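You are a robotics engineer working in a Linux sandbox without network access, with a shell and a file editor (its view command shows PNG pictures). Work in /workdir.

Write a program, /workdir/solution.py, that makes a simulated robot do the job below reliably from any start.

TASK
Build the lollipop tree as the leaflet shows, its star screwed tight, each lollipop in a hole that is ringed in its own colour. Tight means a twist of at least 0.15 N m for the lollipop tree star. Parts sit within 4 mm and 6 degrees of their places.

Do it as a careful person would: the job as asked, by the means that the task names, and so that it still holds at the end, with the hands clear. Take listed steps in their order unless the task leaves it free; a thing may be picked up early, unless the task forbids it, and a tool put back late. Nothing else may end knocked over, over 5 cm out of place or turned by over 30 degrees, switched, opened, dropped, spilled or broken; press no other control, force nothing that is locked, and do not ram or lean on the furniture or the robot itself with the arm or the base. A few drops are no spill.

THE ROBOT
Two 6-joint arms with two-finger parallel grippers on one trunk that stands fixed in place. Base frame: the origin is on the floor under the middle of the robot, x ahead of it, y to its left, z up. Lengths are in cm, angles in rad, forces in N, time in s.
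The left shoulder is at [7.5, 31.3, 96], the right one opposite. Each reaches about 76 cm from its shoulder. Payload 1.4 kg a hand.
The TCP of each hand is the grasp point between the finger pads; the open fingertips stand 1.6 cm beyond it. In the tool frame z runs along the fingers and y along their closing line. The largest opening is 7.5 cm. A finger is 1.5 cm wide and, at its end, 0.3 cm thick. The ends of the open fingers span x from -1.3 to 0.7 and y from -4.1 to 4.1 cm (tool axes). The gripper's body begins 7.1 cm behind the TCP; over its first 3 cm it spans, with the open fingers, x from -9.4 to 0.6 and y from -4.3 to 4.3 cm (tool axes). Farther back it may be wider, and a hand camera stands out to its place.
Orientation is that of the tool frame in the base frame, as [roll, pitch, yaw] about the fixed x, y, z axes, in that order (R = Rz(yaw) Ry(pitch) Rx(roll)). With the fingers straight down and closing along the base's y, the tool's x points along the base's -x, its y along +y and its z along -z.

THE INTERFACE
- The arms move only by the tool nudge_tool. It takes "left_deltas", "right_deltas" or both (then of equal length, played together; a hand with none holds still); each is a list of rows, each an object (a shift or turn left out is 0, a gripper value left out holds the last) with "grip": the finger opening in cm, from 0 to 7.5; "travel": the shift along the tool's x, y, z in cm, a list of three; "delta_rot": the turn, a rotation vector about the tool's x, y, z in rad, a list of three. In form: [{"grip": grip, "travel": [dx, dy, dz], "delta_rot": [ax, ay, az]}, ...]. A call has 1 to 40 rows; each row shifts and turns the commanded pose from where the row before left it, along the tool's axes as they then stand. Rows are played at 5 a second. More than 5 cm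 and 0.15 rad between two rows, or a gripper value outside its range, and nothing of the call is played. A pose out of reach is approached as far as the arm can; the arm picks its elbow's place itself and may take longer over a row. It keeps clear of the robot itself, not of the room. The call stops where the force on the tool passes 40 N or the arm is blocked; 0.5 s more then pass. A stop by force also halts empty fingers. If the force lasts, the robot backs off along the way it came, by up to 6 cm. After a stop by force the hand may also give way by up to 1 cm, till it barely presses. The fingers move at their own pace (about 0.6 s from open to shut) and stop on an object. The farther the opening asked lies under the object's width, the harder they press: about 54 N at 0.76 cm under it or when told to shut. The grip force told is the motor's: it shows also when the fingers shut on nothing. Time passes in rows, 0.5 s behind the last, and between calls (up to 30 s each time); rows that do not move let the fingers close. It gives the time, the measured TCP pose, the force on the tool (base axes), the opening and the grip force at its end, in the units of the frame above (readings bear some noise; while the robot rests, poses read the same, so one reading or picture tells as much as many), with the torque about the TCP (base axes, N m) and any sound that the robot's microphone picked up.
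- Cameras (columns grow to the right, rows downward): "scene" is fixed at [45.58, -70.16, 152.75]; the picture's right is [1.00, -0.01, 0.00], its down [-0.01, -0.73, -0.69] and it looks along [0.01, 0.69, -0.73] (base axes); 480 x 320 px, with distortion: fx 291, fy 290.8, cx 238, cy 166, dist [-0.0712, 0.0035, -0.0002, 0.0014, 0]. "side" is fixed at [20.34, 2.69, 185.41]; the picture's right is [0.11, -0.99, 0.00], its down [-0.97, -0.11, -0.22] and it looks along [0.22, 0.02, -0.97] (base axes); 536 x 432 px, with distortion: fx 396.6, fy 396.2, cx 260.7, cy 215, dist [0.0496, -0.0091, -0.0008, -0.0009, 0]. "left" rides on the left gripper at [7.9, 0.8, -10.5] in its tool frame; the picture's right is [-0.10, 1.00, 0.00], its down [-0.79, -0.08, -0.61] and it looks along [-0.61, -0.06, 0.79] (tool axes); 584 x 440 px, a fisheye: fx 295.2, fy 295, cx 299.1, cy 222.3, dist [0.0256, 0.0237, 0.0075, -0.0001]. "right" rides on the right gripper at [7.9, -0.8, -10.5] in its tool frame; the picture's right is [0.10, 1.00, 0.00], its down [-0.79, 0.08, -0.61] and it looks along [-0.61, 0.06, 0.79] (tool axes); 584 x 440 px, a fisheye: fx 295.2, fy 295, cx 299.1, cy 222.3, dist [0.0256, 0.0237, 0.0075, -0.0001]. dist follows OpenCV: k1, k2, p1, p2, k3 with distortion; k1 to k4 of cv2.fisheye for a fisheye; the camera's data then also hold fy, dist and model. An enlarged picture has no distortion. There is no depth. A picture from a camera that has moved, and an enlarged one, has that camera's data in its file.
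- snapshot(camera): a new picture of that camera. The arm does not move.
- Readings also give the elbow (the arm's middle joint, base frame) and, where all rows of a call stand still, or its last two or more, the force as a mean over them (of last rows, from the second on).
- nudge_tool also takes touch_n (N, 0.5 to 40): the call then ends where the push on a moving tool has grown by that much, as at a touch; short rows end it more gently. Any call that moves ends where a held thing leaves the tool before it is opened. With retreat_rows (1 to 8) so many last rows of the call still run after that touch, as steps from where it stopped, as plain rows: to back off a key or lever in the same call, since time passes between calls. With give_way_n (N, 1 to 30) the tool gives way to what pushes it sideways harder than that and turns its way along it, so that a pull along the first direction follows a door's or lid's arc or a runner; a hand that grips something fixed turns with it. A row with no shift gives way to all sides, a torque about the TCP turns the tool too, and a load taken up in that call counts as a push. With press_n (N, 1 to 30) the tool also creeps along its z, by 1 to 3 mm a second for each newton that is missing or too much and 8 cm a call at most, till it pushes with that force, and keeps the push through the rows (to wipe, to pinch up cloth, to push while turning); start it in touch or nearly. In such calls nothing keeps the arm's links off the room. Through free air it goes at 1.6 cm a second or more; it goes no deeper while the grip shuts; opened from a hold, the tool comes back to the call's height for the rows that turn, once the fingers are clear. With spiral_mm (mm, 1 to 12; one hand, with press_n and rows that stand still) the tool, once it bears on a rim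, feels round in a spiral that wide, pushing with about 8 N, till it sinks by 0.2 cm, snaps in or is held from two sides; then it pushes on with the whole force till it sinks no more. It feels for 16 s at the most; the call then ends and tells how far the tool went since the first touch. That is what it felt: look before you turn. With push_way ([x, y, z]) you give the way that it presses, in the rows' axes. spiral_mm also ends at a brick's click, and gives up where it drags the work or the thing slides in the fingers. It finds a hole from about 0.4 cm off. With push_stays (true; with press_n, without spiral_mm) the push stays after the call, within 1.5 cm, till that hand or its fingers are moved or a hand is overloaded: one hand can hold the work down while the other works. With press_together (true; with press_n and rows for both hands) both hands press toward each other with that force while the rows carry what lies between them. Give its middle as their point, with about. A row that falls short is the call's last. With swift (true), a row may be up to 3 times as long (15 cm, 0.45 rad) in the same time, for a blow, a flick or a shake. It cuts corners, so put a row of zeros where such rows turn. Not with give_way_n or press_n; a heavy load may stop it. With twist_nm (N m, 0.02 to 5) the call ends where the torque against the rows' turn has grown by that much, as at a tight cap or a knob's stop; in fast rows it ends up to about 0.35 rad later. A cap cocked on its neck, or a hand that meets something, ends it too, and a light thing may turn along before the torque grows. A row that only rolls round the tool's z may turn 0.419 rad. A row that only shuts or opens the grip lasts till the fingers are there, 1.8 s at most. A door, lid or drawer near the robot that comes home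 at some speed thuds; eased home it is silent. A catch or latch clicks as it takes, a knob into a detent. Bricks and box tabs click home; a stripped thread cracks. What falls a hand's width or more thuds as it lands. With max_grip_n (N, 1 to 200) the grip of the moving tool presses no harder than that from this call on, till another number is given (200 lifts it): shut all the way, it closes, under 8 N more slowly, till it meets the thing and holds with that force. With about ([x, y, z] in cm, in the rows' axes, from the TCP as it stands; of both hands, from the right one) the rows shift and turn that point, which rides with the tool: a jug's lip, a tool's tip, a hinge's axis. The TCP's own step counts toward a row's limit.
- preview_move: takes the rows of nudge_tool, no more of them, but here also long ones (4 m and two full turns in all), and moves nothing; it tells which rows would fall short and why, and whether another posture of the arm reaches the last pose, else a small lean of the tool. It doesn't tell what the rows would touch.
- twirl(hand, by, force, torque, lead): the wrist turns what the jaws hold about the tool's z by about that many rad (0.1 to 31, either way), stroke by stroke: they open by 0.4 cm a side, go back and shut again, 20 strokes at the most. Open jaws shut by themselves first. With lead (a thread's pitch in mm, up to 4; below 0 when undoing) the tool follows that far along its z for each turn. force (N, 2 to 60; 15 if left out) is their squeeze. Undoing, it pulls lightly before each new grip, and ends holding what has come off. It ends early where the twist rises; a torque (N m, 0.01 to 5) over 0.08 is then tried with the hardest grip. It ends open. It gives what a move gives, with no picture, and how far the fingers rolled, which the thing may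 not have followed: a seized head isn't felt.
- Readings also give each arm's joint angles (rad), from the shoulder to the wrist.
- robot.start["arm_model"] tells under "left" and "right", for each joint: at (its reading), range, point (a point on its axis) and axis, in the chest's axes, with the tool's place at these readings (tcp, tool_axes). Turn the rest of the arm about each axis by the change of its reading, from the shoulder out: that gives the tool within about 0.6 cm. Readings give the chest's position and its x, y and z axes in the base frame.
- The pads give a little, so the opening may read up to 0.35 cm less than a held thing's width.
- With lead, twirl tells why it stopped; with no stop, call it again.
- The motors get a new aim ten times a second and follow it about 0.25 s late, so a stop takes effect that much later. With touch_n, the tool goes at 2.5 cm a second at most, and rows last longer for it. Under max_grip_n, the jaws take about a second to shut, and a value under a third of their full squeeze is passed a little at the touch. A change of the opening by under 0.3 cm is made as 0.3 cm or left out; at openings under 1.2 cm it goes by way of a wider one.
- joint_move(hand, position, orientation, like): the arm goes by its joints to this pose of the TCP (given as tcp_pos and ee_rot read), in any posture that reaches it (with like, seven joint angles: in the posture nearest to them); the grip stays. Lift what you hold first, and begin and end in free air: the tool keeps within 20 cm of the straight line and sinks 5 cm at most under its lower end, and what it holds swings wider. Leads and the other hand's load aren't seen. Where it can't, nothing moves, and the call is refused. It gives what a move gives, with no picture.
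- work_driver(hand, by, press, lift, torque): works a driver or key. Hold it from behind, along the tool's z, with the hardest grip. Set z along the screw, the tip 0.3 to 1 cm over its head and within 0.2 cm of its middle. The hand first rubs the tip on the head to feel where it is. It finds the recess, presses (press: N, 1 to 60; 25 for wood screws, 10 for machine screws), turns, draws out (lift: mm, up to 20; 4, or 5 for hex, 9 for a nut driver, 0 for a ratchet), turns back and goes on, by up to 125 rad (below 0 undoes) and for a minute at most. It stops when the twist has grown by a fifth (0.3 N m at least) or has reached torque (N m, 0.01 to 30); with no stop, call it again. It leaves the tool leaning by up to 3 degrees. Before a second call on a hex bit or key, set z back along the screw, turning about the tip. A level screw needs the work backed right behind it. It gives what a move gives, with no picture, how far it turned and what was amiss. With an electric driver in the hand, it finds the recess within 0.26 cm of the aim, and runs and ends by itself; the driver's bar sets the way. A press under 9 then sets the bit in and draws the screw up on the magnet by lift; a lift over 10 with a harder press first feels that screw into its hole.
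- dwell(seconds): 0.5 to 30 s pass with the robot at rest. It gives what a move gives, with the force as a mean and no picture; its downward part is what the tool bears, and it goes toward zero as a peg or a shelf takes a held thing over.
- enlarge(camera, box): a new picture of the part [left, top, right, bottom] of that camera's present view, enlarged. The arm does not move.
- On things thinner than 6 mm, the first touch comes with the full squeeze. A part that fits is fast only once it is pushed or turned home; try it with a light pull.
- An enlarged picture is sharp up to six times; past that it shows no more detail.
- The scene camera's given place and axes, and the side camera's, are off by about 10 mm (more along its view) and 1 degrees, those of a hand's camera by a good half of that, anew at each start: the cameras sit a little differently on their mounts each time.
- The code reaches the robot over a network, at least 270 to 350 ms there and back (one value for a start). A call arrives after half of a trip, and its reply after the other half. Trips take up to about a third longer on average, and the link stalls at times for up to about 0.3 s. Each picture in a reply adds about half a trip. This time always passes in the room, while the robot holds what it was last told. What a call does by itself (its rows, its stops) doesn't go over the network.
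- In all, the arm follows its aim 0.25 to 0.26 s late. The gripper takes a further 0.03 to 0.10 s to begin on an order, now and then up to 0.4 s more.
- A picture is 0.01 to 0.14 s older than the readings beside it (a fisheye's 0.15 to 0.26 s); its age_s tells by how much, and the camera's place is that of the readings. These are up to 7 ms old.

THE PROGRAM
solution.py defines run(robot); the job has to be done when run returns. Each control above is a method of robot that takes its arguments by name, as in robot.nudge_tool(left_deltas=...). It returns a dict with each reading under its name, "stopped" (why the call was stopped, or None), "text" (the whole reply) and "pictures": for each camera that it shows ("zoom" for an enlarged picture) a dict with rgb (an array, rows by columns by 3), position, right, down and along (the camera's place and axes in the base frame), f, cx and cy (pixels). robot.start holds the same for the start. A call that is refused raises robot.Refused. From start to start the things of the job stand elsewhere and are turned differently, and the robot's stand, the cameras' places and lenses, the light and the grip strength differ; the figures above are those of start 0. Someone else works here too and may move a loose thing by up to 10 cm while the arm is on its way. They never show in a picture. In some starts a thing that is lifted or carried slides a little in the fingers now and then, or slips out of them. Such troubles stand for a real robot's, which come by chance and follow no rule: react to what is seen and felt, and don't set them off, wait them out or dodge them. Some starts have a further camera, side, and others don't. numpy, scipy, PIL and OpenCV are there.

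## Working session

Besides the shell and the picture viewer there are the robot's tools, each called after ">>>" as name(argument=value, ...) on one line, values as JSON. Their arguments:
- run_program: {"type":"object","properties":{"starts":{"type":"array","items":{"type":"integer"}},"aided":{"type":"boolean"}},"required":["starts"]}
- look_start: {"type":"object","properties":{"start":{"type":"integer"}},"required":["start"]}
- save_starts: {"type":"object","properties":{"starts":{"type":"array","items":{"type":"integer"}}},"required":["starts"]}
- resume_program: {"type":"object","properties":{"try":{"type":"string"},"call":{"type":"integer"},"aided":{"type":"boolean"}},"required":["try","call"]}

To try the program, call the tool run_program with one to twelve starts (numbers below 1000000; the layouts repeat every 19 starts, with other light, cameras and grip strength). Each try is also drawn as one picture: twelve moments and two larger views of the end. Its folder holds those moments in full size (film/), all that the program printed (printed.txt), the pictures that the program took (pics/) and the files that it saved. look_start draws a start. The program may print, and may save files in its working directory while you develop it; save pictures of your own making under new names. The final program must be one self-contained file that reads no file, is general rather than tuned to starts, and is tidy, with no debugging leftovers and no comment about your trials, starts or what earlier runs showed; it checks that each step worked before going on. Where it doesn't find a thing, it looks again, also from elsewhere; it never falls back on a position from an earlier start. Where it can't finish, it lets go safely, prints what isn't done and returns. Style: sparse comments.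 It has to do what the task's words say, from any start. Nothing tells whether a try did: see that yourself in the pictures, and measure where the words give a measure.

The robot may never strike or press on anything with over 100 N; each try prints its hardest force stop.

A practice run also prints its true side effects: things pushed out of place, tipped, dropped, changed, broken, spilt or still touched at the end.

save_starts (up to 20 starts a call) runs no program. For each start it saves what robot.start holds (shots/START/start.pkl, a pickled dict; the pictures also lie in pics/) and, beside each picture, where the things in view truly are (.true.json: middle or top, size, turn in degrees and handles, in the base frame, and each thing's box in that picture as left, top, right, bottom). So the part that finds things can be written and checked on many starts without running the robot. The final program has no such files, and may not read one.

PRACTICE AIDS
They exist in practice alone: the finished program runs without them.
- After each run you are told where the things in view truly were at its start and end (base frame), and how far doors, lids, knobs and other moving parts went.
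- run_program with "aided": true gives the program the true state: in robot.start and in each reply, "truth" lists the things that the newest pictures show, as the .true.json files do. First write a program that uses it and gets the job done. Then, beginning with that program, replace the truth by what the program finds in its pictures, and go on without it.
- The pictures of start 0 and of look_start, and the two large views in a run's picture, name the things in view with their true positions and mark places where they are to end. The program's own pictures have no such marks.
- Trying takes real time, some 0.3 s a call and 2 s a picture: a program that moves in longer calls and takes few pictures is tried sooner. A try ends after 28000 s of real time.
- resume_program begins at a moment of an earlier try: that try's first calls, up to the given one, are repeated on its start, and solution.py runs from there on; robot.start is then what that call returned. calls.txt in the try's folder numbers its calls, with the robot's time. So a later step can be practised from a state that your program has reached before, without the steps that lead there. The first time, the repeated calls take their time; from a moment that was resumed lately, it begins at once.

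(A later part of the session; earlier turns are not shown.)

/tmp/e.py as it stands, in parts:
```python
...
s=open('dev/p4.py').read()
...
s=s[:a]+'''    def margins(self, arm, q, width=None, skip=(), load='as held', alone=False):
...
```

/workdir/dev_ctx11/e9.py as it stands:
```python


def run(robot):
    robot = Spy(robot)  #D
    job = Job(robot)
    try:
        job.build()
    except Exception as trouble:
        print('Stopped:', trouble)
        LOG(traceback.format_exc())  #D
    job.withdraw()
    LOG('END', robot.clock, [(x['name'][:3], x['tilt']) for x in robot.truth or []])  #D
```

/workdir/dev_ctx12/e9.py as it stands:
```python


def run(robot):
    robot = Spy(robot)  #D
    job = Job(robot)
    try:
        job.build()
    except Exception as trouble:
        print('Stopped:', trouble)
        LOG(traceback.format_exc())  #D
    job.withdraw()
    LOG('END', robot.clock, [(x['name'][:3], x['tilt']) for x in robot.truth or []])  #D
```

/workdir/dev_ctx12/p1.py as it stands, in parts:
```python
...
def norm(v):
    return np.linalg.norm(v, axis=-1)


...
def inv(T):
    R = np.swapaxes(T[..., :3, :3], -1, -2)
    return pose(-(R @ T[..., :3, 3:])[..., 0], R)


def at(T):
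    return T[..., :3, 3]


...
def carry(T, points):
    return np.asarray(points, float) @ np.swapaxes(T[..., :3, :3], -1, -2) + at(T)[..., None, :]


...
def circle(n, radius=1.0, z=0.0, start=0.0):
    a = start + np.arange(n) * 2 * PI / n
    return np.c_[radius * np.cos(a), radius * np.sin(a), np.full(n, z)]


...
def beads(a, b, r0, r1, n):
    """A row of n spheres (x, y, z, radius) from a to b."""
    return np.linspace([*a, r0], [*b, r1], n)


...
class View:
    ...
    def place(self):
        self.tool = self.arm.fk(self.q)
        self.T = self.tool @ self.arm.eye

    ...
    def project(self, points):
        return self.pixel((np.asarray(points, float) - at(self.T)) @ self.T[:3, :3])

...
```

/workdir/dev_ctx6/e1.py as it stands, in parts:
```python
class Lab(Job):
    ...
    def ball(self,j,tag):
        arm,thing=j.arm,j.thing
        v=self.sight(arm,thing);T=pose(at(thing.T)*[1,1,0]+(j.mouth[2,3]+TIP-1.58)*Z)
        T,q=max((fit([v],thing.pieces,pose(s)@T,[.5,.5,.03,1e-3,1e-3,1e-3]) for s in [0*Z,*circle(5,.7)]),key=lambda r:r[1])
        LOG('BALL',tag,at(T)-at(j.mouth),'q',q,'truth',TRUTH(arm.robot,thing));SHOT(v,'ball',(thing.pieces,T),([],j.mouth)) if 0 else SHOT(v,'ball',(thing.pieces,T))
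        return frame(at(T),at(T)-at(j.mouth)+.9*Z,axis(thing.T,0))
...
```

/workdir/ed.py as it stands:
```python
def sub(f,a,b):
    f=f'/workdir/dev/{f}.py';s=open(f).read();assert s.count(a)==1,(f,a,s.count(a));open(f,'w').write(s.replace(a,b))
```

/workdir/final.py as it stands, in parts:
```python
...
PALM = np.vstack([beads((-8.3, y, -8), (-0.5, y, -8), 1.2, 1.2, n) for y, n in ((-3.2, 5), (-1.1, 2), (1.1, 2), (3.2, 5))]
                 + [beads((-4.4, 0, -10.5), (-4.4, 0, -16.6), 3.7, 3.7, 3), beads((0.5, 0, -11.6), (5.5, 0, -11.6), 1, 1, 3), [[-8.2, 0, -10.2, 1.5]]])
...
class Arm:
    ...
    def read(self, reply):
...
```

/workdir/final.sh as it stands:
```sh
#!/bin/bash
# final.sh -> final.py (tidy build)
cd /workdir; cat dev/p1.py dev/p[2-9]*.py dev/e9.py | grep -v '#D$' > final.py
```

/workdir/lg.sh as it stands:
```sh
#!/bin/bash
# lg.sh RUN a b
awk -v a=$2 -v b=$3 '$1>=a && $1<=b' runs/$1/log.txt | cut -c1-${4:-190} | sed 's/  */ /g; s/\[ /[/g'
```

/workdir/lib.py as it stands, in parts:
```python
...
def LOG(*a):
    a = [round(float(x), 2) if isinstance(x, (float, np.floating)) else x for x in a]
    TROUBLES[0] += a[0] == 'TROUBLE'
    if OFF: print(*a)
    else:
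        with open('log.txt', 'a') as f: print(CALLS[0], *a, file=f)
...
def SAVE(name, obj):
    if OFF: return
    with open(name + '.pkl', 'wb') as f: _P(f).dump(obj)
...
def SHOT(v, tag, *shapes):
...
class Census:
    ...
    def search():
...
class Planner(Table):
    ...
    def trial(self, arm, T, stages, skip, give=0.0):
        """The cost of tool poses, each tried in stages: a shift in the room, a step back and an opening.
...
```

```bash
cd /workdir; for s in 21 26 74 22 25 27; do echo == $s; grep -E "TROUBLE|ROUND|ROOM|END|GONE|OPEN|   base|   stop" runs/063_start$s/log.txt | sed 's/  */ /g' | sed "s/TROUBLE Trouble/T/; s/'//g" | cut -c1-230; done
```

```text
== 21
482 stop right stopped in row 3 (right hand): the torque grew by the amount asked; the commanded pose is now the measured one [53.61 -3.84 95.35] [1.6 0.7 1.5] 1.15
503 base [-0.12 -0.11 0.05] [-0.16 0.05 -1.64] 24
872 OPEN orange [-7.12 5.17 0. ] 1417.0
1214 ROUND 0 True [blue, blue, orange, purple, red, pink, pink, pink, pink] 1971.9
1225 T(the blue lollipop cannot be pushed) 
1457 ROUND 1 True [red, blue] 2366.4
1457 T(the red lollipop cannot be pushed) 
1457 T(the blue lollipop cannot be pushed) 
1497 ROUND 2 True [] 2448.4
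1499 END 2456.2 [(lol, 0), (lol, 0), (lol, 0), (red, 6), (ora, 5), (gre, 5), (blu, 5), (pur, 5), (red, 5), (ora, 5), (gre, 5), (blu, 4), (pur, 5), (pin, 0), (pin, 1), (pin, 0)]
== 26
440 stop right stopped in row 3 (right hand): the torque grew by the amount asked; the commanded pose is now the measured one [47.76 6.8 95.54] [1.9 3.1 0.5] 1.15
461 base [-0.08 0.07 0.03] [-0.01 -0.1 -1.78] 23
489 TROUBLE Lost(the red lollipop got lost) 
542 TROUBLE Lost(the purple lollipop got lost) 
576 TROUBLE Lost(the purple lollipop got lost) 
682 OPEN blue [2.72 8.37 0. ] 1123.2
1234 base [-0.07 0.16 -0.05] [-0. 0.01 0.74] 10
1260 ROUND 0 True [red, purple, orange, blue, green, green, blue, orange, purple, pink, pink, pink, pink] 2113.0
1260 T(the red lollipop cannot be pushed) 
1260 T(the purple lollipop cannot be pushed) 
1540 ROUND 1 True [red, blue, pink, pink] 2581.9
1540 T(the red lollipop cannot be pushed) 
1761 ROUND 2 True [red, pink, pink] 2956.3
1761 T(the red lollipop cannot be pushed) 
1902 ROUND 3 True [red, blue, pink] 3194.7
1902 T(the red lollipop cannot be pushed) 
2033 ROUND 4 True [red] 3420.9
2033 ROOM red lollipop [(orange, array([ 7.12, -5.17, 0. ]))] 14.51
2053 T(the red lollipop cannot be pushed) 
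2215 ROUND 0 True [blue, green, blue, red, pink, pink, pink] 3761.6
2230 T(the blue lollipop cannot be pushed) 
2551 ROUND 1 True [purple, pink] 4287.1
2627 ROUND 2 True [red] 4425.2
2679 ROUND 3 True [pink] 4532.5
2738 ROUND 4 True [blue, red] 4632.1
2823 ROUND 5 True [pink] 4783.1
2885 ROUND 6 True [] 4894.8
2887 END 4900.8 [(lol, 0), (lol, 0), (lol, 0), (red, 5), (ora, 6), (gre, 6), (blu, 5), (pur, 6), (red, 6), (ora, 6), (gre, 6), (blu, 6), (pur, 6), (pin, 2), (pin, 0), (pin, 2)]
== 74
179 TROUBLE Lost(the bead got lost) 
227 stop right stopped in row 4 (right hand): the held thing left the tool; the commanded pose is now the measured one [ 36.18 -35.46 81.24] [ 0.4 1.1 -0.5] 0.0
227 TROUBLE Lost(the star got lost) 
511 stop right stopped in row 3 (right hand): the torque grew by the amount asked; the commanded pose is now the measured one [43.47 6.02 95.14] [-2.8 -2.3 0. ] 1.15
513 stop right stopped in row 2 (right hand): the torque grew by the amount asked; the commanded pose is now the measured one [43.29 6.11 95.17] [-2.3 -1.4 -0.9] 1.15
534 base [-0.09 0.01 0. ] [-0.03 0.37 -2.61] 23
787 TROUBLE hand-over missed
1305 ROUND 0 True [purple, blue, green, blue, purple, pink, pink, pink, pink] 2244.5
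1686 ROUND 1 True [red, pink, pink, pink, pink] 2867.0
1686 T(the red lollipop cannot be pushed) 
2060 ROUND 2 True [blue, pink] 3471.6
2121 ROUND 3 True [] 3573.5
2123 END 3579.9 [(lol, 0), (lol, 0), (lol, 0), (red, 6), (ora, 6), (gre, 5), (blu, 5), (pur, 6), (red, 5), (ora, 5), (gre, 6), (blu, 5), (pur, 6), (pin, 0), (pin, 0), (pin, 2)]
== 22
481 base [-0.36 -0.31 0.06] [-0.2 -0.05 -4.94] 20
783 stop right stopped in row 11 (right hand): the held thing left the tool; the commanded pose is now the measured one [ 38.28 -12.3 83.35] [ 0.1 -0.2 0.4] 0.0
783 TROUBLE Lost(the green lollipop got lost) 
1150 stop right stopped in row 1 (right hand): the held thing left the tool; the commanded pose is now the measured one [ 56.4 -11.96 85.85] [ 0.7 -0.6 -0.5] 0.0
1150 TROUBLE Lost(the pink lollipop got lost) 
1196 TROUBLE Lost(the pink lollipop got lost) 
1286 ROUND 0 True [purple, orange, blue, green, green, orange, purple, pink, pink, pink, pink] 2130.0
1286 T(the purple lollipop cannot be pushed) 
1328 T(the blue lollipop cannot be pushed) 
1709 ROUND 1 True [red, pink, pink] 2816.8
1709 T(the red lollipop cannot be pushed) 
1889 ROUND 2 True [pink] 3116.9
1965 ROUND 3 True [] 3251.7
1967 END 3259.3 [(lol, 0), (lol, 0), (lol, 0), (red, 5), (ora, 5), (gre, 6), (blu, 6), (pur, 5), (red, 6), (ora, 5), (gre, 6), (blu, 6), (pur, 5), (pin, 2), (pin, 0), (pin, 4)]
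== 25
463 stop left stopped in row 3 (left hand): the torque grew by the amount asked; the commanded pose is now the measured one [36.64 6.55 95.52] [-1.4 1.4 -0.3] 1.16
465 stop left stopped in row 2 (left hand): the torque grew by the amount asked; the commanded pose is now the measured one [36.9 6.66 95.51] [0.4 0.6 0.3] 1.16
467 stop left stopped in row 2 (left hand): the torque grew by the amount asked; the commanded pose is now the measured one [37.05 6.95 95.53] [-1.7 0.7 0.2] 1.16
469 stop left stopped in row 3 (left hand): the torque grew by the amount asked; the commanded pose is now the measured one [37.15 6.94 95.55] [0.2 1.4 0.2] 1.16
471 stop left stopped in row 3 (left hand): the torque grew by the amount asked; the commanded pose is now the measured one [37.27 7.06 95.55] [ 1.3 -1. 0.8] 1.16
473 stop left stopped in row 3 (left hand): the torque grew by the amount asked; the commanded pose is now the measured one [37.39 6.99 95.53] [0. 0.4 1.2] 1.16
475 stop left stopped in row 3 (left hand): the torque grew by the amount asked; the commanded pose is now the measured one [37.18 6.87 95.54] [ 1.7 -0.8 0.4] 1.16
477 stop left stopped in row 3 (left hand): the torque grew by the amount asked; the commanded pose is now the measured one [37.29 7.14 95.53] [ 1.4 -0.5 1.3] 1.16
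479 stop left stopped in row 3 (left hand): the torque grew by the amount asked; the commanded pose is now the measured one [37.52 7.33 95.52] [ 1.2 -0.9 0.6] 1.16
481 stop left stopped in row 2 (left hand): the torque grew by the amount asked; the commanded pose is now the measured one [37.68 7.28 95.55] [ 1.9 0.6 -0.1] 1.16
500 base [0.1 0.88 0.08] [ 0.12 0.06 -60.88] 25
986 base [-0.23 -0.25 -0.08] [-0.11 0.03 -0.22] 13
1107 TROUBLE Lost(the pink lollipop got lost) 
1251 T(the pink lollipop does not go in) 
1353 base [-0. 0. -0.12] [ 0.05 -0.04 0.24] 8
1395 ROUND 0 True [red, purple, green, green, blue, orange, pink, pink, pink, pink] 2342.2
1908 ROUND 1 True [orange, red, pink, pink] 3153.0
2071 ROUND 2 True [green, pink, pink] 3402.2
2203 ROUND 3 True [pink, pink] 3627.2
2369 ROUND 4 True [pink, pink] 3881.3
2517 ROUND 5 True [green, pink, pink, pink] 4119.2
2517 T(the green lollipop cannot be pushed) 
2775 ROUND 6 True [green, orange, pink, pink, pink, pink] 4513.5
3029 ROUND 7 True [blue, pink, pink, pink, pink] 4915.7
3238 END 5209.7 [(lol, 0), (lol, 0), (lol, 0), (red, 6), (ora, 6), (gre, 5), (blu, 6), (pur, 5), (red, 5), (ora, 5), (gre, 5), (blu, 6), (pur, 6), (pin, 0), (pin, 0), (pin, 2)]
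== 27
446 base [-0.59 0.43 0.05] [ -0.09 -0.22 -10.71] 23
714 TROUBLE Lost(the blue lollipop got lost) 
1073 ROUND 0 True [green, green, purple, red, pink, pink, pink, pink] 1799.0
1127 T(the red lollipop cannot be pushed) 
1298 ROUND 1 True [red] 2161.7
1298 T(the red lollipop cannot be pushed) 
1338 ROUND 2 True [] 2244.0
1340 END 2249.9 [(lol, 0), (lol, 0), (lol, 0), (red, 5), (ora, 6), (gre, 5), (blu, 6), (pur, 6), (red, 4), (ora, 5), (gre, 5), (blu, 5), (pur, 5), (pin, 2), (pin, 2), (pin, 2)]
```

```bash
cd /workdir; ./lg.sh 063_start25 440 502 150 | grep -v evidence | cut -c1-140; for s in 21 26 74 22 27; do echo == $s; grep -E "      turn" runs/063_start$s/log.txt | tail -7 | sed 's/  */ /g' | tr '\n' ';'; echo; done
```

```text
447 spot star [-0.03 0.33 -0.04] [-2.15 -0.11 -0.71] q 0.95
447 stroke right 12 [0.01 0.05 13.47] 766.2
449 width 1.16 1.12 33.3
453 turn 90.0 w 1.16 M 0.42 net 0.33
460 spot star [-0.09 -0.32 -0.16] [1.94 0.05 9.77] q 0.94
460 stroke left 12 [-0.27 -0.03 13.4 ] 789.0
462 width 1.16 1.12 33.4
463 stop left stopped in row 3 (left hand): the torque grew by the amount asked; the commanded pose is now the measured one [36.64 6.55 95.5
463 turn 7.91 w 1.16 M 0.01 net -0.06
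465 stop left stopped in row 2 (left hand): the torque grew by the amount asked; the commanded pose is now the measured one [36.9 6.66 95.51
465 turn 13.16 w 1.16 M -0.09 net -0.17
467 stop left stopped in row 2 (left hand): the torque grew by the amount asked; the commanded pose is now the measured one [37.05 6.95 95.5
467 turn 18.41 w 1.16 M -0.05 net -0.13
469 stop left stopped in row 3 (left hand): the torque grew by the amount asked; the commanded pose is now the measured one [37.15 6.94 95.5
469 turn 24.85 w 1.16 M -0.07 net -0.15
471 stop left stopped in row 3 (left hand): the torque grew by the amount asked; the commanded pose is now the measured one [37.27 7.06 95.5
471 turn 32.33 w 1.16 M 0.02 net -0.06
473 stop left stopped in row 3 (left hand): the torque grew by the amount asked; the commanded pose is now the measured one [37.39 6.99 95.5
473 turn 37.58 w 1.16 M -0.05 net -0.13
475 stop left stopped in row 3 (left hand): the torque grew by the amount asked; the commanded pose is now the measured one [37.18 6.87 95.5
475 turn 45.07 w 1.16 M -0.08 net -0.16
477 stop left stopped in row 3 (left hand): the torque grew by the amount asked; the commanded pose is now the measured one [37.29 7.14 95.5
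477 turn 52.43 w 1.16 M -0.04 net -0.12
479 stop left stopped in row 3 (left hand): the torque grew by the amount asked; the commanded pose is now the measured one [37.52 7.33 95.5
479 turn 58.04 w 1.16 M 0.0 net -0.08
481 stop left stopped in row 2 (left hand): the torque grew by the amount asked; the commanded pose is now the measured one [37.68 7.28 95.5
481 turn 63.29 w 1.16 M 0.01 net -0.07
482 turn 66.29 w 1.16 M 0.28 net 0.2
483 turn 69.29 w 1.16 M 0.44 net 0.36
500 base [0.1 0.88 0.08] [0.12 0.06 -60.88] 25
500 pick red lollipop 6.92 left stick [45.37 46.66 76.77] axis in tool [-0.97 0. 0.26] 1.98 847.5
== 21
482 turn 85.87 w 1.15 M 0.09 net 0.01;483 turn 88.87 w 1.15 M 0.39 net 0.31;484 turn 91.87 w 1.15 M 0.41 net 0.33;
== 26
440 turn 83.69 w 1.15 M -0.02 net -0.11;441 turn 86.69 w 1.15 M 0.41 net 0.32;442 turn 89.69 w 1.15 M 0.51 net 0.42;
== 74
501 turn 82.5 w 1.18 M 0.35 net 0.28;511 turn 7.23 w 1.15 M -0.08 net -0.15;513 turn 12.48 w 1.15 M 0.0 net -0.07;514 turn 15.48 w 1.15 M 0.23 net 0.16;515 turn 18.48 w 1.15 M 0.45 net 0.38;
== 22
457 turn 67.5 w 1.15 M 0.27 net 0.17;458 turn 70.5 w 1.15 M 0.29 net 0.19;459 turn 73.5 w 1.15 M 0.26 net 0.16;460 turn 76.5 w 1.15 M 0.33 net 0.23;461 turn 79.5 w 1.15 M 0.36 net 0.26;462 turn 82.5 w 1.15 M 0.45 net 0.35;
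== 27
426 turn 90.0 w 1.18 M 0.37 net 0.28;427 turn 93.0 w 1.18 M 0.43 net 0.34;
```

```bash
cd /workdir; awk '$1>=1908' runs/063_start25/log.txt | grep -E "ROUND|SEEN pink|push \[|PUSHED|pick |LEAN|TROUBLE" | sed 's/  */ /g; s/array//g' | sed -E "s/\('?(left|right)'?, ([0-9.]+),.*/\1 \2/; s/ truth .*\], ([0-9]+), .*/ T\1/" | cut -c1-110 | head -120
```

```text
1908 SEEN pink [3.25 3.25 9.6 ] [-0.17 0.67] [-0.15 0.7 ] [-0.19 0.64] T2
1908 SEEN pink [ 3.25 -3.25 9.6 ] [0.25 0.19] [0.28 0.22] [0.22 0.16] T2
1908 SEEN pink [-3.25 3.25 9.6 ] [-0.73 0.28] [-0.71 0.28] [-0.75 0.27] T6
1908 SEEN pink [-3.25 -3.25 9.6 ] [-0.27 0.06] [-0.25 0.06] [-0.29 0.07] T2
1908 ROUND 1 True ['orange', 'red', 'pink', 'pink'] 3153.0
1908 push [ 7.12 -5.17 0. ] from [0.68 0.63 0. ] to [ 0.65 -0.05 0. ] -1.58 right 1.7
1926 PUSHED [ 0.66 -0.07 0. ] ([37.0, -1.1, 80.0], 5, -65.0) 3176.9
1926 push [-8.8 0. 0. ] from [-0.58 -0.24 0. ] to [-0.65 0.05 0. ] 3.63 left 3.5
1942 PUSHED [-0.75 -0.22 0. ] ([34.3, 15.5, 80.0], 5, -25.0) 3202.9
1942 push [-8.8 0. 0. ] from [-0.75 -0.22 0. ] to [-0.65 0.05 0. ] 3.43 left 3.5
1968 PUSHED [-0.74 -0.01 0. ] ([34.2, 15.4, 80.0], 5, -25.0) 3244.4
1968 push [-3.25 3.25 9.6 ] from [-0.73 0.28 0. ] to [0.16 0.16 0. ] 4.9 left 3.5
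1984 PUSHED [0.12 0.43 0. ] ([39.3, 12.6, 89.7], 3, 141.0) 3266.2
1984 push [-3.25 3.25 9.6 ] from [0.12 0.43 0. ] to [ 0.16 -0.16 0. ] 0.72 left 3.5
2001 PUSHED [ 0.12 -0.71 0. ] ([39.8, 12.4, 89.7], 6, 144.0) 3290.1
2001 push [-3.25 3.25 9.6 ] from [ 0.12 -0.71 0. ] to [0.16 0.16 0. ] 0.51 left 3.5
2019 PUSHED [0.08 0.13 0. ] ([39.4, 12.5, 89.7], 1, 144.0) 3314.6
2019 push [3.25 3.25 9.6 ] from [-0.17 0.67 0. ] to [-0.16 -0.16 0. ] -2.35 left 1.7
2041 PUSHED [-0.23 -0.2 0. ] ([37.3, 3.1, 89.7], 9, -38.0) 3343.9
2071 SEEN pink [3.25 3.25 9.6 ] [-0.23 -0.19] [-0.21 -0.15] [-0.25 -0.22] T9
2071 SEEN pink [ 3.25 -3.25 9.6 ] [0.69 0.68] [0.63 0.67] [0.76 0.69] T9
2071 SEEN pink [-3.25 3.25 9.6 ] [0.04 0.05] [0.08 0.03] [-0. 0.07] T0
2071 SEEN pink [-3.25 -3.25 9.6 ] [-0.64 -0.01] [-0.66 -0.02] [-0.62 -0. ] T6
2071 ROUND 2 True ['green', 'pink', 'pink'] 3402.2
2071 push [-2.72 8.37 0. ] from [0.6 0.22 0. ] to [ 0.65 -0.05 0. ] 1.17 left 3.5
2088 PUSHED [ 0.64 -0. 0. ] ([44.5, 14.6, 80.0], 5, 56.0) 3431.1
2088 push [-3.25 -3.25 9.6 ] from [-0.64 -0.01 0. ] to [ 0.16 -0.16 0. ] 0.53 left 3.5
2104 PUSHED [0.75 0.68 0. ] ([33.4, 8.9, 89.7], 8, 141.0) 3453.4
2104 push [-3.25 -3.25 9.6 ] from [0.75 0.68 0. ] to [-0.16 -0.16 0. ] -1.59 left 1.7
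2119 PUSHED [ 0.39 -0.72 0. ] ([33.8, 9.6, 89.7], 7, 142.0) 3479.3
2119 push [-3.25 -3.25 9.6 ] from [ 0.39 -0.72 0. ] to [0.16 0.16 0. ] -1.91 left 1.7
2136 PUSHED [0.7 0.23 0. ] ([33.4, 9.1, 89.7], 6, 142.0) 3506.8
2136 push [-3.25 -3.25 9.6 ] from [0.7 0.23 0. ] to [-0.16 0.16 0. ] 0.05 right 1.7
2157 PUSHED [-0.13 0.26 0. ] ([33.9, 9.0, 89.7], 2, 143.0) 3536.2
2157 push [ 3.25 -3.25 9.6 ] from [0.69 0.68 0. ] to [-0.16 -0.16 0. ] -5.79 right 1.7
2160 push [ 3.25 -3.25 9.6 ] from [ 0.73 -0.69 0. ] to [-0.16 0.16 0. ] -2.36 left 1.7
2179 PUSHED [-0.1 0.22 0. ] ([37.2, 3.6, 89.7], 2, -37.0) 3575.6
2203 SEEN pink [3.25 3.25 9.6 ] [0.7 0.03] [0.69 0.07] [ 0.72 -0.01] T2
2203 SEEN pink [ 3.25 -3.25 9.6 ] [-0.11 0.27] [-0.14 0.28] [-0.09 0.26] T2
2203 SEEN pink [-3.25 3.25 9.6 ] [-0.74 0.71] [-0.71 0.72] [-0.76 0.71] T9
2203 SEEN pink [-3.25 -3.25 9.6 ] [-0.17 0.29] [-0.2 0.31] [-0.15 0.28] T2
2203 ROUND 3 True ['pink', 'pink'] 3627.2
2203 push [-3.25 3.25 9.6 ] from [-0.74 0.71 0. ] to [-0.65 -0.16 0. ] 0.69 left 4.6
2222 PUSHED [-0.71 -0.19 0. ] ([39.5, 12.0, 89.7], 6, 142.0) 3655.5
2222 push [-3.25 3.25 9.6 ] from [-0.71 -0.19 0. ] to [ 0.16 -0.16 0. ] 5.08 left 3.5
2242 PUSHED [0.12 0.79 0. ] ([39.1, 12.6, 89.7], 6, 143.0) 3682.2
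2242 push [-3.25 3.25 9.6 ] from [0.12 0.79 0. ] to [ 0.16 -0.16 0. ] 0.72 left 4.6
2260 PUSHED [-0.69 -0.2 0. ] ([39.5, 12.0, 89.7], 6, 142.0) 3706.6
2260 push [-3.25 3.25 9.6 ] from [-0.69 -0.2 0. ] to [ 0.16 -0.16 0. ] 4.98 left 3.5
2284 PUSHED [0.17 0.79 0. ] ([39.1, 12.6, 89.7], 6, 142.0) 3737.0
2284 push [-3.25 3.25 9.6 ] from [0.17 0.79 0. ] to [ 0.16 -0.16 0. ] 0.72 left 3.5
2300 PUSHED [0.73 0.69 0. ] ([39.2, 12.9, 89.7], 9, 143.0) 3759.0
2300 push [3.25 3.25 9.6 ] from [0.7 0.03 0. ] to [-0.16 0.16 0. ] 2.67 right 0
2319 PUSHED [-0.05 -0.76 0. ] ([37.2, 3.5, 89.7], 2, -37.0) 3785.4
2319 push [3.25 3.25 9.6 ] from [-0.05 -0.76 0. ] to [-0.16 0.16 0. ] -1.25 left 1.7
2345 PUSHED [0. 0.17 0. ] ([37.2, 3.5, 89.7], 2, -37.0) 3820.2
2369 SEEN pink [3.25 3.25 9.6 ] [0.02 0.17] [0.05 0.15] [-0.01 0.18] T2
2369 SEEN pink [ 3.25 -3.25 9.6 ] [-0.06 0.27] [-0.08 0.29] [-0.04 0.25] T2
2369 SEEN pink [-3.25 3.25 9.6 ] [0.68 0.71] [0.73 0.69] [0.63 0.72] T9
2369 SEEN pink [-3.25 -3.25 9.6 ] [-0.23 0.71] [-0.25 0.69] [-0.2 0.74] T6
2369 ROUND 4 True ['pink', 'pink'] 3881.3
2369 push [-3.25 3.25 9.6 ] from [0.68 0.71 0. ] to [-0.16 0.65 0. ] -2.17 left 1.7
2392 PUSHED [-0.24 0.68 0. ] ([39.1, 12.3, 89.7], 6, 141.0) 3915.4
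2392 push [-3.25 3.25 9.6 ] from [-0.24 0.68 0. ] to [-0.16 -0.16 0. ] 0.46 left 4.6
2410 PUSHED [-0.23 -0.19 0. ] ([39.5, 12.2, 89.7], 2, 143.0) 3938.8
2410 push [-3.25 -3.25 9.6 ] from [-0.23 0.71 0. ] to [-0.16 -0.16 0. ] -1.07 left 1.7
2426 PUSHED [-0.65 -0.29 0. ] ([34.2, 9.2, 89.7], 6, 142.0) 3964.0
2426 push [-3.25 -3.25 9.6 ] from [-0.65 -0.29 0. ] to [ 0.16 -0.16 0. ] 0.9 left 3.5
2447 PUSHED [ 0.14 -0.73 0. ] ([33.8, 9.6, 89.7], 6, 142.0) 3993.1
2447 push [-3.25 -3.25 9.6 ] from [ 0.14 -0.73 0. ] to [0.16 0.16 0. ] -2.52 left 1.7
2465 PUSHED [0.68 0.28 0. ] ([33.4, 9.1, 89.7], 6, 141.0) 4015.2
2465 push [-3.25 -3.25 9.6 ] from [0.68 0.28 0. ] to [-0.16 0.16 0. ] 0.17 right 1.7
2485 PUSHED [-0.1 0.29 0. ] ([33.9, 9.0, 89.7], 2, 143.0) 4044.9
2517 SEEN pink [3.25 3.25 9.6 ] [0.73 0.03] [ 0.73 -0.05] [0.74 0.11] T6
2517 SEEN pink [ 3.25 -3.25 9.6 ] [-0.06 0.73] [0.01 0.71] [-0.14 0.74] T6
2517 SEEN pink [-3.25 3.25 9.6 ] [-0.73 -0.7 ] [-0.64 -0.73] [-0.82 -0.67] T9
2517 SEEN pink [-3.25 -3.25 9.6 ] [-0.12 0.27] [-0.11 0.3 ] [-0.12 0.25] T2
2517 ROUND 5 True ['green', 'pink', 'pink', 'pink'] 4119.2
2517 push [ 2.72 -8.37 0. ] from [0.21 0.6 0. ] to [-0.05 0.65 0. ] 10.04 left 1.7
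2517 TROUBLE Trouble('the green lollipop cannot be pushed') 
2517 pick green lollipop 1.88 left ball [31.66 0.4 83.55] axis in tool [-0. 0.26 -0.97] 4.22 4119.2
2536 LEAN green lollipop [ 0.62 -0.54 5.8 ] T7
2536 push [ 2.72 -8.37 0. ] from [ 0.62 -0.54 0. ] to [0.65 0.05 0. ] 0.34 right 1.7
2555 PUSHED [0.58 0.05 0. ] ([32.1, 1.3, 80.0], 5, -170.0) 4182.3
2555 push [-3.25 3.25 9.6 ] from [-0.73 -0.7 0. ] to [-0.65 0.16 0. ] 0.73 left 3.5
2574 PUSHED [-0.71 0.08 0. ] ([39.3, 12.0, 89.7], 6, 142.0) 4211.4
2574 push [-3.25 3.25 9.6 ] from [-0.71 0.08 0. ] to [0.16 0.16 0. ] 4.71 left 3.5
2587 PUSHED [-0.61 -0.56 0. ] ([39.8, 11.9, 89.7], 9, 142.0) 4229.6
2587 push [-3.25 3.25 9.6 ] from [-0.61 -0.56 0. ] to [-0.65 0.16 0. ] 0.74 left 3.5
2610 PUSHED [-0.71 0.15 0. ] ([39.3, 12.0, 89.7], 6, 142.0) 4258.6
2610 push [-3.25 3.25 9.6 ] from [-0.71 0.15 0. ] to [0.16 0.16 0. ] 4.74 left 3.5
2625 PUSHED [0.22 0.81 0. ] ([39.2, 12.6, 89.7], 6, 142.0) 4278.9
2625 push [-3.25 3.25 9.6 ] from [0.22 0.81 0. ] to [ 0.16 -0.16 0. ] 0.72 left 3.5
2641 PUSHED [ 0.05 -0.36 0. ] ([39.7, 12.4, 89.7], 2, 144.0) 4300.9
2641 push [3.25 3.25 9.6 ] from [0.73 0.03 0. ] to [-0.16 0.16 0. ] 2.67 right 0
2661 PUSHED [-0.14 0.19 0. ] ([37.4, 3.5, 89.7], 6, -38.0) 4328.9
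2661 push [ 3.25 -3.25 9.6 ] from [-0.06 0.73 0. ] to [-0.16 -0.16 0. ] -0.79 right 1.7
2677 PUSHED [-0.64 -0.3 0. ] ([37.0, 3.9, 89.7], 6, -38.0) 4348.1
2677 push [ 3.25 -3.25 9.6 ] from [-0.64 -0.3 0. ] to [ 0.16 -0.16 0. ] 5.89 right 3.5
2694 PUSHED [ 0.16 -0.71 0. ] ([36.6, 3.5, 89.7], 6, -39.0) 4369.5
2694 push [ 3.25 -3.25 9.6 ] from [ 0.16 -0.71 0. ] to [0.16 0.16 0. ] -1.58 right 1.7
2712 PUSHED [-0.23 -0.7 0. ] ([36.7, 3.7, 89.7], 6, -36.0) 4398.5
2712 push [ 3.25 -3.25 9.6 ] from [-0.23 -0.7 0. ] to [-0.16 0.16 0. ] -2.29 right 1.7
2732 PUSHED [-0.7 0.38 0. ] ([37.4, 3.8, 89.7], 7, -38.0) 4424.6
2732 push [ 3.25 -3.25 9.6 ] from [-0.7 0.38 0. ] to [0.16 0.16 0. ] 4.87 right 3.5
2749 PUSHED [0.21 0.7 0. ] ([37.4, 3.3, 89.7], 6, -38.0) 4450.7
2775 SEEN pink [3.25 3.25 9.6 ] [-0.21 0.65] [-0.22 0.63] [-0.19 0.68] T6
2775 SEEN pink [ 3.25 -3.25 9.6 ] [0.17 0.68] [0.22 0.7 ] [0.12 0.67] T6
2775 SEEN pink [-3.25 3.25 9.6 ] [-0.13 -0.67] [-0.09 -0.66] [-0.18 -0.68] T6
2775 SEEN pink [-3.25 -3.25 9.6 ] [-0. 0.7] [-0.02 0.69] [0.02 0.71] T6
2775 ROUND 6 True ['green', 'orange', 'pink', 'pink', 'pink', 'pink'] 4513.5
2775 push [ 2.72 -8.37 0. ] from [0.61 0.2 0. ] to [ 0.65 -0.05 0. ] 0.12 right 1.7
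2793 PUSHED [ 0.59 -0.04 0. ] ([32.0, 1.3, 80.0], 5, -170.0) 4539.3
2793 push [-7.12 5.17 0. ] from [-0.23 0.55 0. ] to [0.05 0.65 0. ] 2.44 left 3.5
2810 PUSHED [-0.02 0.54 0. ] ([39.0, 16.7, 80.0], 5, 2.0) 4562.4
2810 push [3.25 3.25 9.6 ] from [-0.21 0.65 0. ] to [-0.16 -0.16 0. ] -0.71 left 1.7
2827 PUSHED [-0.69 -0.15 0. ] ([37.4, 3.3, 89.7], 6, -38.0) 4587.6
2827 push [3.25 3.25 9.6 ] from [-0.69 -0.15 0. ] to [ 0.16 -0.16 0. ] 3.49 right 3.5
2851 PUSHED [ 0.11 -0.76 0. ] ([37.3, 3.3, 89.7], 6, -39.0) 4619.8
2851 push [3.25 3.25 9.6 ] from [ 0.11 -0.76 0. ] to [0.16 0.16 0. ] -1.23 left 1.7
```

```bash
cd /workdir; ls runs/063_start25 | head -20; ls runs/063_start25/film | head -40 | tr '\n' ' '; grep -nE "^ *(46[2-9]|47[0-2]) " runs/063_start25/calls.txt | cut -c1-260; head -c 600 runs/063_start25/calls.txt
```

```text
at1043.pkl
at1072.pkl
at1103.pkl
at1271.pkl
at1305.pkl
at1395.pkl
at151.pkl
at183.pkl
at1908.pkl
at2071.pkl
at209.pkl
at2203.pkl
at2369.pkl
at2517.pkl
at257.pkl
at2775.pkl
at3029.pkl
at555.pkl
at590.pkl
at663.pkl
00_0s.png 01_84s.png 02_255s.png 03_495s.png 04_936s.png 05_1280s.png 06_1938s.png 07_2646s.png 08_3252s.png 09_3804s.png 10_4674s.png 11_5210s.png 462:462 794.0 s nudge_tool
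463:463 795.4 s nudge_tool
464:464 796.5 s nudge_tool
465:465 797.7 s nudge_tool
466:466 798.8 s nudge_tool
467:467 800.1 s nudge_tool
468:468 801.3 s nudge_tool
469:469 802.5 s nudge_tool
470:470 803.6 s nudge_tool
471:471 804.9 s nudge_tool
472:472 805.9 s nudge_tool
1 0.2 s preview_move
2 2.3 s nudge_tool
3 2.6 s preview_move
4 4.7 s nudge_tool
5 5.2 s preview_move
6 8.6 s nudge_tool
7 9.0 s snapshot
8 9.7 s preview_move
9 11.9 s nudge_tool
10 12.3 s snapshot
11 13.3 s preview_move
12 15.5 s nudge_tool
13 15.8 s snapshot
14 16.4 s preview_move
15 18.7 s nudge_tool
16 19.1 s snapshot
17 19.7 s preview_move
18 22.7 s nudge_tool
19 23.1 s snapshot
20 23.7 s preview_move
21 30.3 s nudge_tool
22 30.8 s snapshot
23 31.4 s preview_move
24 35.0 s nudge_tool
25 35.4 s snapshot
26 36.1 s preview_move
27 38.2 s nudge_tool
28 38.5 s snapshot
29 39.4 s preview_move
30
```

```bash
cd /workdir; export OMP_NUM_THREADS=1 OPENBLAS_NUM_THREADS=1
python - <<'E'
from ed import sub
sub('p8a', "turned, firm = 0.0, []", "turned, firm, winding = 0.0, [], 0")
sub('p8a', """            firm = firm + [net] if net > 0.15 or (arm.stopped and not firm) else []
""", """            # A stop takes the twist off, and it needs a step or two to build up again.
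            winding = 3 if arm.stopped and not firm else winding - 1
            firm = firm + [net] if net > 0.15 or winding > 0 else []
""")
sub('p9', "except (Trouble, self.refused, ValueError, LookupError) as trouble:", "except Exception as trouble:")
sub('dbg', "self.cut = 1; raise RuntimeError('cut short')", "self.cut = 1; raise KeyboardInterrupt('cut short')")
sub('p5', """            cv2.circle(image, tuple(view.project(ball[:3]).astype(int).tolist()), int(view.f[0] * (ball[3] + 0.25) / norm(ball[:3] - at(view.T))), 0, -1)
""", """            radius = view.f[0] * (ball[3] + 0.25) / norm(ball[:3] - at(view.T))
            cv2.circle(image, tuple(view.project(ball[:3]).astype(int).tolist()), int(radius), 0, -1)
""")
sub('p5', """        x = np.r_[0, 0, 0, half]
        for scale in (1.5, 0.25):
            x = least_squares(lambda x: np.r_[(np.abs(carry(inv(place(x)), rim))[:, :2] - x[3:]).max(1), 0.03 * x[:3]], x, loss='cauchy', f_scale=scale).x
""", """        miss = lambda x: np.r_[(np.abs(carry(inv(place(x)), rim))[:, :2] - x[3:]).max(1), 0.03 * x[:3]]
        x = np.r_[0, 0, 0, half]
        for scale in (1.5, 0.25):
            x = least_squares(miss, x, loss='cauchy', f_scale=scale).x
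""")
sub('p8b', """        cost = np.array([self.trial(arm, tools, [(0 * Z, back, arm.width + spare) for back in (0, 1.5, 3, 5)], [thing], 0.2) - spare for spare in spares])
""", """        stages = lambda spare: [(0 * Z, back, arm.width + spare) for back in (0, 1.5, 3, 5)]
        cost = np.array([self.trial(arm, tools, stages(spare), [thing], 0.2) - spare for spare in spares])
""")
sub('p1', """3.7, 3.7, 3), beads((0.5, 0, -11.6), (5.5, 0, -11.6), 1, 1, 3), [[-8.2, 0, -10.2, 1.5]]])""", """3.7, 3.7, 3), beads((0.5, 0, -11.6), (5.5, 0, -11.6), 1, 1, 3)]
                 + [[[-8.2, 0, -10.2, 1.5]]])""")
E
grep -n -B6 -A3 '8.2, 0, -10.2' dev/p1.py; sed -n 24,52p dev/p8a.py
```

```text
136-BACKLASH = np.array([0.0019, 0, 0, 0, 0.0007, 0.0003])
137-FINGER = np.vstack([beads((low + r, r, z), (0.65 - r, r, z), r, r, n) for z, low, r, n in (
138-    (1.45, -0.75, 0.17, 4), (1.0, -1.15, 0.21, 4), (0.5, -1.55, 0.25, 4), (-0.1, -2.05, 0.31, 4),
139-    (-0.9, -2.7, 0.46, 4), (-1.9, -3.6, 0.7, 3), (-3.1, -4.9, 0.95, 3), (-4.5, -6.3, 1.25, 3), (-6, -9.3, 1.35, 5))])
140-PALM = np.vstack([beads((-8.3, y, -8), (-0.5, y, -8), 1.2, 1.2, n) for y, n in ((-3.2, 5), (-1.1, 2), (1.1, 2), (3.2, 5))]
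141-                 + [beads((-4.4, 0, -10.5), (-4.4, 0, -16.6), 3.7, 3.7, 3), beads((0.5, 0, -11.6), (5.5, 0, -11.6), 1, 1, 3)]
142:                 + [[[-8.2, 0, -10.2, 1.5]]])
143-
144-
145-def hand(width):
        return self.arms[a], PLATE[k], spins(NOTCHES)[spin] @ PLATE[k].G, n

    def stroke(self, arm, notches):
        """Turns the held star clockwise and lets it go; tells whether the twist beyond the arm's friction was tight."""
        star = arm.load
        start = pose(-0.2 * Z) @ arm.bias @ star.T
        turned, firm, winding = 0.0, [], 0
        while turned < notches - 0.1 and len(firm) < 6 and (len(firm) < 2 or np.mean(firm[-2:]) < TIGHT):
            steps = turned + np.linspace(0, 0.4 if firm else min(3, notches - turned), 2 if firm else 4)[1:]
            path = arm.ik(start @ turn(Z, -steps * NOTCH) @ arm.hold)
            if leeway(path).min() < 0:
                break
            arm.play(list(path), **({} if firm else {'twist_nm': 0.18}))
            turned = steps[-1] if not arm.stopped else max(turned + 0.3, -rotvec(inv(start) @ star.T)[2] / NOTCH)
            net = arm.torque[2] - np.median(arm.idle_twist)
            # A stop takes the twist off, and it needs a step or two to build up again.
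            winding = 3 if arm.stopped and not firm else winding - 1
            firm = firm + [net] if net > 0.15 or winding > 0 else []
            LOG('      turn', turned * 7.5, 'w', arm.width, 'M', arm.torque[2], 'net', net) if firm else 0  #D
            if not firm:
                arm.idle_twist.append(arm.torque[2])
        tight = len(firm) == 6 or len(firm) > 1 and np.mean(firm[-2:]) >= TIGHT
        if tight:
            # The trunk has been turned to the end of its play in the base; this eases it back to the middle.
            arm.slide(pose(at(start)) @ turn(Z, 0.09) @ pose(-at(star.T)) @ arm.T)
        self.let_go(arm, 1.8)
        return tight

    def start_thread(self, arm):
```

```bash
cd /workdir; cat > t41.py <<'E'
import re,glob,numpy as np
rows=[]
for f in sorted(glob.glob('runs/06[03]_start*/log.txt')):
    cur=None
    for l in open(f):
        l=re.sub(r'\s+',' ',l)
        m=re.match(r"(\d+) push \[(.*?)\] from \[(.*?)\] to \[(.*?)\] (\S+) \('(\w+)', ([\d.]+), array\(\[(.*?)\]\), array\(\[(.*?)\]\)",l)
        if m:
            A=lambda s:np.array([float(x) for x in s.replace(',',' ').split()])
            cur=dict(f=f,n=int(m[1]),mouth=A(m[2]),fr=A(m[3])[:2],to=A(m[4])[:2],cost=float(m[5]),arm=m[6],w=float(m[7]),ax=A(m[8]),way=A(m[9]),tr=[])
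        m=re.match(r"\d+ pushed \[(.*?)\]",l)
        if m and cur: cur['tr'].append(A(m[1])[:2])
        m=re.match(r"\d+ opened \[(.*?)\]",l)
        if m and cur: cur['op']=A(m[1])[:2]
        m=re.match(r"\d+ PUSHED \[(.*?)\]",l)
        if m and cur: cur['res']=A(m[1])[:2]; rows.append(cur); cur=None
import pickle; pickle.dump(rows,open('pushes.pkl','wb'))
U=[r for r in rows if r['mouth'][2]>0 and abs(r['to']).max()<0.3]
ok=lambda r:abs(r['res']).max()<0.42
print(len(U),np.mean([ok(r) for r in U]))
from collections import defaultdict
for key in (lambda r:r['w'], lambda r:('diag' if abs(r['fr']).min()>.42 else 'y' if abs(r['fr'][1])>.42 else 'out' if r['fr'][0]<0 else 'in'), lambda r:(r['w']==1.7, round(min(abs(r['fr']).min(),.5)*10)), lambda r:r['f'][5:16]):
    D=defaultdict(list)
    for r in U: D[key(r)].append(ok(r))
    print({k:f'{sum(v)}/{len(v)}' for k,v in sorted(D.items())})
E
python t41.py
```

```text
221 0.38009049773755654
{0.0: '9/33', 1.7: '51/108', 3.5: '19/70', 4.6: '5/10'}
{'diag': '27/42', 'in': '9/32', 'out': '15/60', 'y': '33/87'}
{(False, 0): '1/6', (False, 1): '18/38', (False, 2): '14/50', (False, 3): '0/12', (False, 4): '0/7', (True, 0): '2/5', (True, 1): '10/25', (True, 2): '10/26', (True, 3): '2/6', (True, 4): '0/5', (True, 5): '27/41'}
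{'060_start14': '4/10', '060_start18': '4/9', '060_start3/': '13/38', '060_start4/': '8/14', '060_start8/': '4/4', '063_start21': '4/5', '063_start22': '5/21', '063_start25': '17/58', '063_start26': '14/28', '063_start27': '4/6', '063_start74': '7/28'}
```

```bash
cd /workdir; cat > t42.py <<'E'
import pickle,numpy as np
import matplotlib
E
python -c "import matplotlib" 2>&1 | tail -1; cat > t42.py <<'E'
import pickle,numpy as np,cv2
rows=pickle.load(open('pushes.pkl','rb'))
U=[r for r in rows if r['mouth'][2]>0 and abs(r['to']).max()<0.3]
S=230
im=np.full((2*2*S,3*2*S,3),255,np.uint8)
def panel(k,sel,mode):
    ox,oy=(k%3)*2*S+S,(k//3)*2*S+S
    P=lambda p:(int(ox+p[0]*S*1.1),int(oy-p[1]*S*1.1))
    cv2.rectangle(im,P((-.7,-.7)),P((.7,.7)),(200,200,200),1);cv2.line(im,P((-.8,0)),P((.8,0)),(220,220,220));cv2.line(im,P((0,-.8)),P((0,.8)),(220,220,220))
    cv2.rectangle(im,P((-.2,-.2)),P((.2,.2)),(220,220,220),1)
    for r in U:
        if not sel(r): continue
        sw=abs(r['fr'][1])>abs(r['fr'][0]); 
        T=lambda p:(p*np.sign(r['fr']+1e-9))[::-1 if sw else 1]
        ok=abs(r['res']).max()<.42
        pts=[T(p) for p in [r['fr']]+r['tr']]
        c=(0,160,0) if ok else (0,0,230)
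        if mode:
            for a,b in zip(pts,pts[1:]): cv2.line(im,P(a),P(b),c,1,cv2.LINE_AA)
        cv2.circle(im,P(pts[-1]),3,c,-1)
        if not mode: cv2.line(im,P(pts[-1]),P(T(r['res'])),c,1,cv2.LINE_AA)
diag=lambda r:abs(r['fr']).min()>.42
for m in (1,0):
    panel(0+3*(1-m),lambda r:diag(r),m);panel(1+3*(1-m),lambda r:not diag(r) and r['w']==1.7,m);panel(2+3*(1-m),lambda r:r['w']!=1.7,m)
cv2.imwrite('a.png',im)
E
python t42.py
```

```text
ModuleNotFoundError: No module named 'matplotlib'
```

View /workdir/a.png

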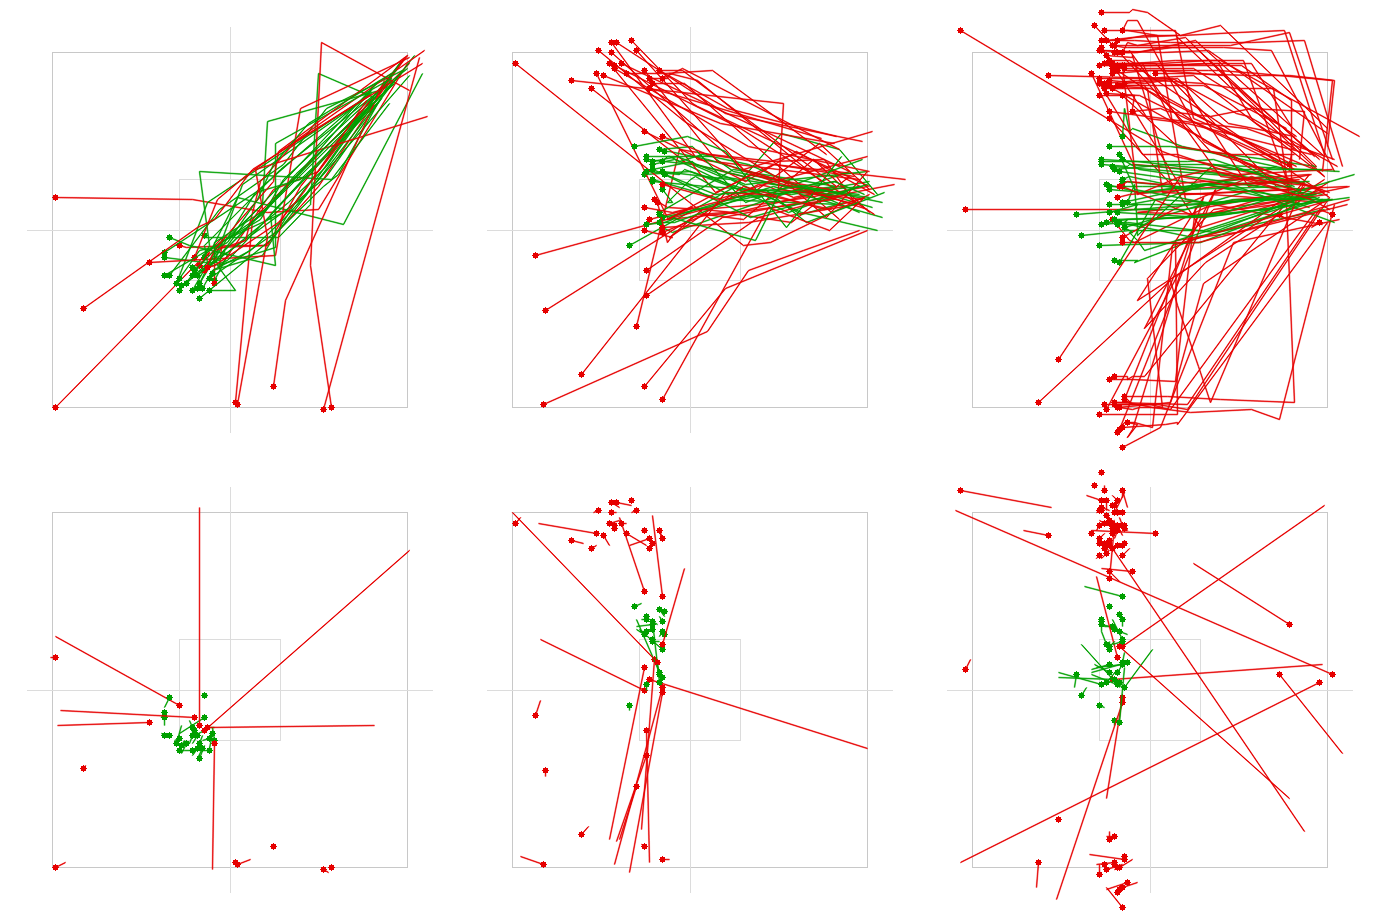

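```bash
cd /workdir; export OMP_NUM_THREADS=1 OPENBLAS_NUM_THREADS=1
python - <<'E'
from ed import sub
sub('p1', """                 + [beads((-4.4, 0, -10.5), (-4.4, 0, -16.6), 3.7, 3.7, 3), beads((0.5, 0, -11.6), (5.5, 0, -11.6), 1, 1, 3)]
                 + [[[-8.2, 0, -10.2, 1.5]]])""", """                 + [beads((-4.4, 0, -10.5), (-4.4, 0, -16.6), 3.7, 3.7, 3), beads((0.5, 0, -11.6), (5.5, 0, -11.6), 1, 1, 3),
                    [-8.2, 0, -10.2, 1.5]])""")
E
ls runs | sed 's/.*_start//' | sort -n | uniq | tr '\n' ' '; echo; ls shots | tr '\n' ' '; echo
./final.sh; cp final.py solution.py; grep -nE 'LOG|SHOT|SAVE|TRUTH|OFF\b|CALLS|traceback|Spy|robot\.last|robot\.clock|#D|\.force|truth' solution.py; python -c "exec(open('solution.py').read()); print(PALM.shape)"; tail -22 solution.py; grep -n -A8 'def attempt' solution.py
rm -f runs/060_*/at*.pkl runs/063_*/dbg/*.pkl; df -h . | tail -1
```

```text
0 1 2 3 4 5 6 7 8 9 10 11 13 14 15 16 17 18 21 22 25 26 27 36 55 74 
0 1 10 11 13 14 15 16 17 18 2 3 4 5 6 7 8 9 
(21, 4)
            if again or not gone and np.median(shifts or [0]) < 0.5:
                break
            self.refind_base()
        for slot in gone:
            self.forget(slot.thing)

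    def withdraw(self):
        self.empty_hands()
        for arm in self.arms * 2:
            self.attempt(self.park, arm)
        faults = [f'{slot.label} ({"askew" if slot.thing else "missing"})' for slot in self.undone(self.slots)] if self.slots else ['the whole tree']
        faults += ['star (not tight)'] * (not self.tight)
        print('Not done: ' + ', '.join(faults) if faults else 'The lollipop tree is built.')


def run(robot):
    job = Job(robot)
    try:
        job.build()
    except Exception as trouble:
        print('Stopped:', trouble)
    job.withdraw()
2472:    def attempt(self, step, *details):
2473-        """Runs a step; where it fails, deals with the trouble and gives False."""
2474-        try:
2475-            step(*details)
2476-            return True
2477-        except Exception as trouble:
2478-            with contextlib.suppress(Trouble, self.refused):
2479-                self.recover(trouble)
2480-            return False
/dev/vda        252G   25G   57G  30% /
```

```bash
cd /workdir; python - <<'E'
# blocks left empty or statements lost by stripping the debug lines
import re,glob
for f in sorted(glob.glob('dev/p*.py')):
    for l in open(f):
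        if l.rstrip().endswith('#D') and not re.match(r'\s*(LOG|SHOT|SAVE)\(',l): print(f,l.strip()[:150])
        elif l.rstrip().endswith('#D') and re.search(r'self\.(gauge|random|spot|look|sight)|arm\.(slide|grip)',l): print('!!',f,l.strip()[:150])
E
```

```text
dev/p3.py self.force = np.array(reply[self.name + '_ft_force'])  #D
dev/p8.py for k, view in enumerate(views): SHOT(view, f'watch{k}', (thing.pieces + [('white', tube(STICK, -TIP, -NECK, 24))] * (thing.kind == 'lollipop'), T), (
dev/p8b.py self.gauge(arm, thing, mouth); LOG('   opened', self.lean(thing, mouth), TRUTH(arm.robot, thing))  #D
```

```bash
cd /workdir; export OMP_NUM_THREADS=1 OPENBLAS_NUM_THREADS=1
python - <<'E'
from ed import sub
sub('p9', """        except Exception as trouble:
""", """        except Exception as trouble:
            print('Setback:', trouble)
""")
E
./final.sh; cp final.py solution.py; python -c "exec(open('solution.py').read())"; md5sum solution.py; cp solution.py final_v1.py
```

```text
cd8f300a853d24f41c3a8f829f470082  solution.py
```

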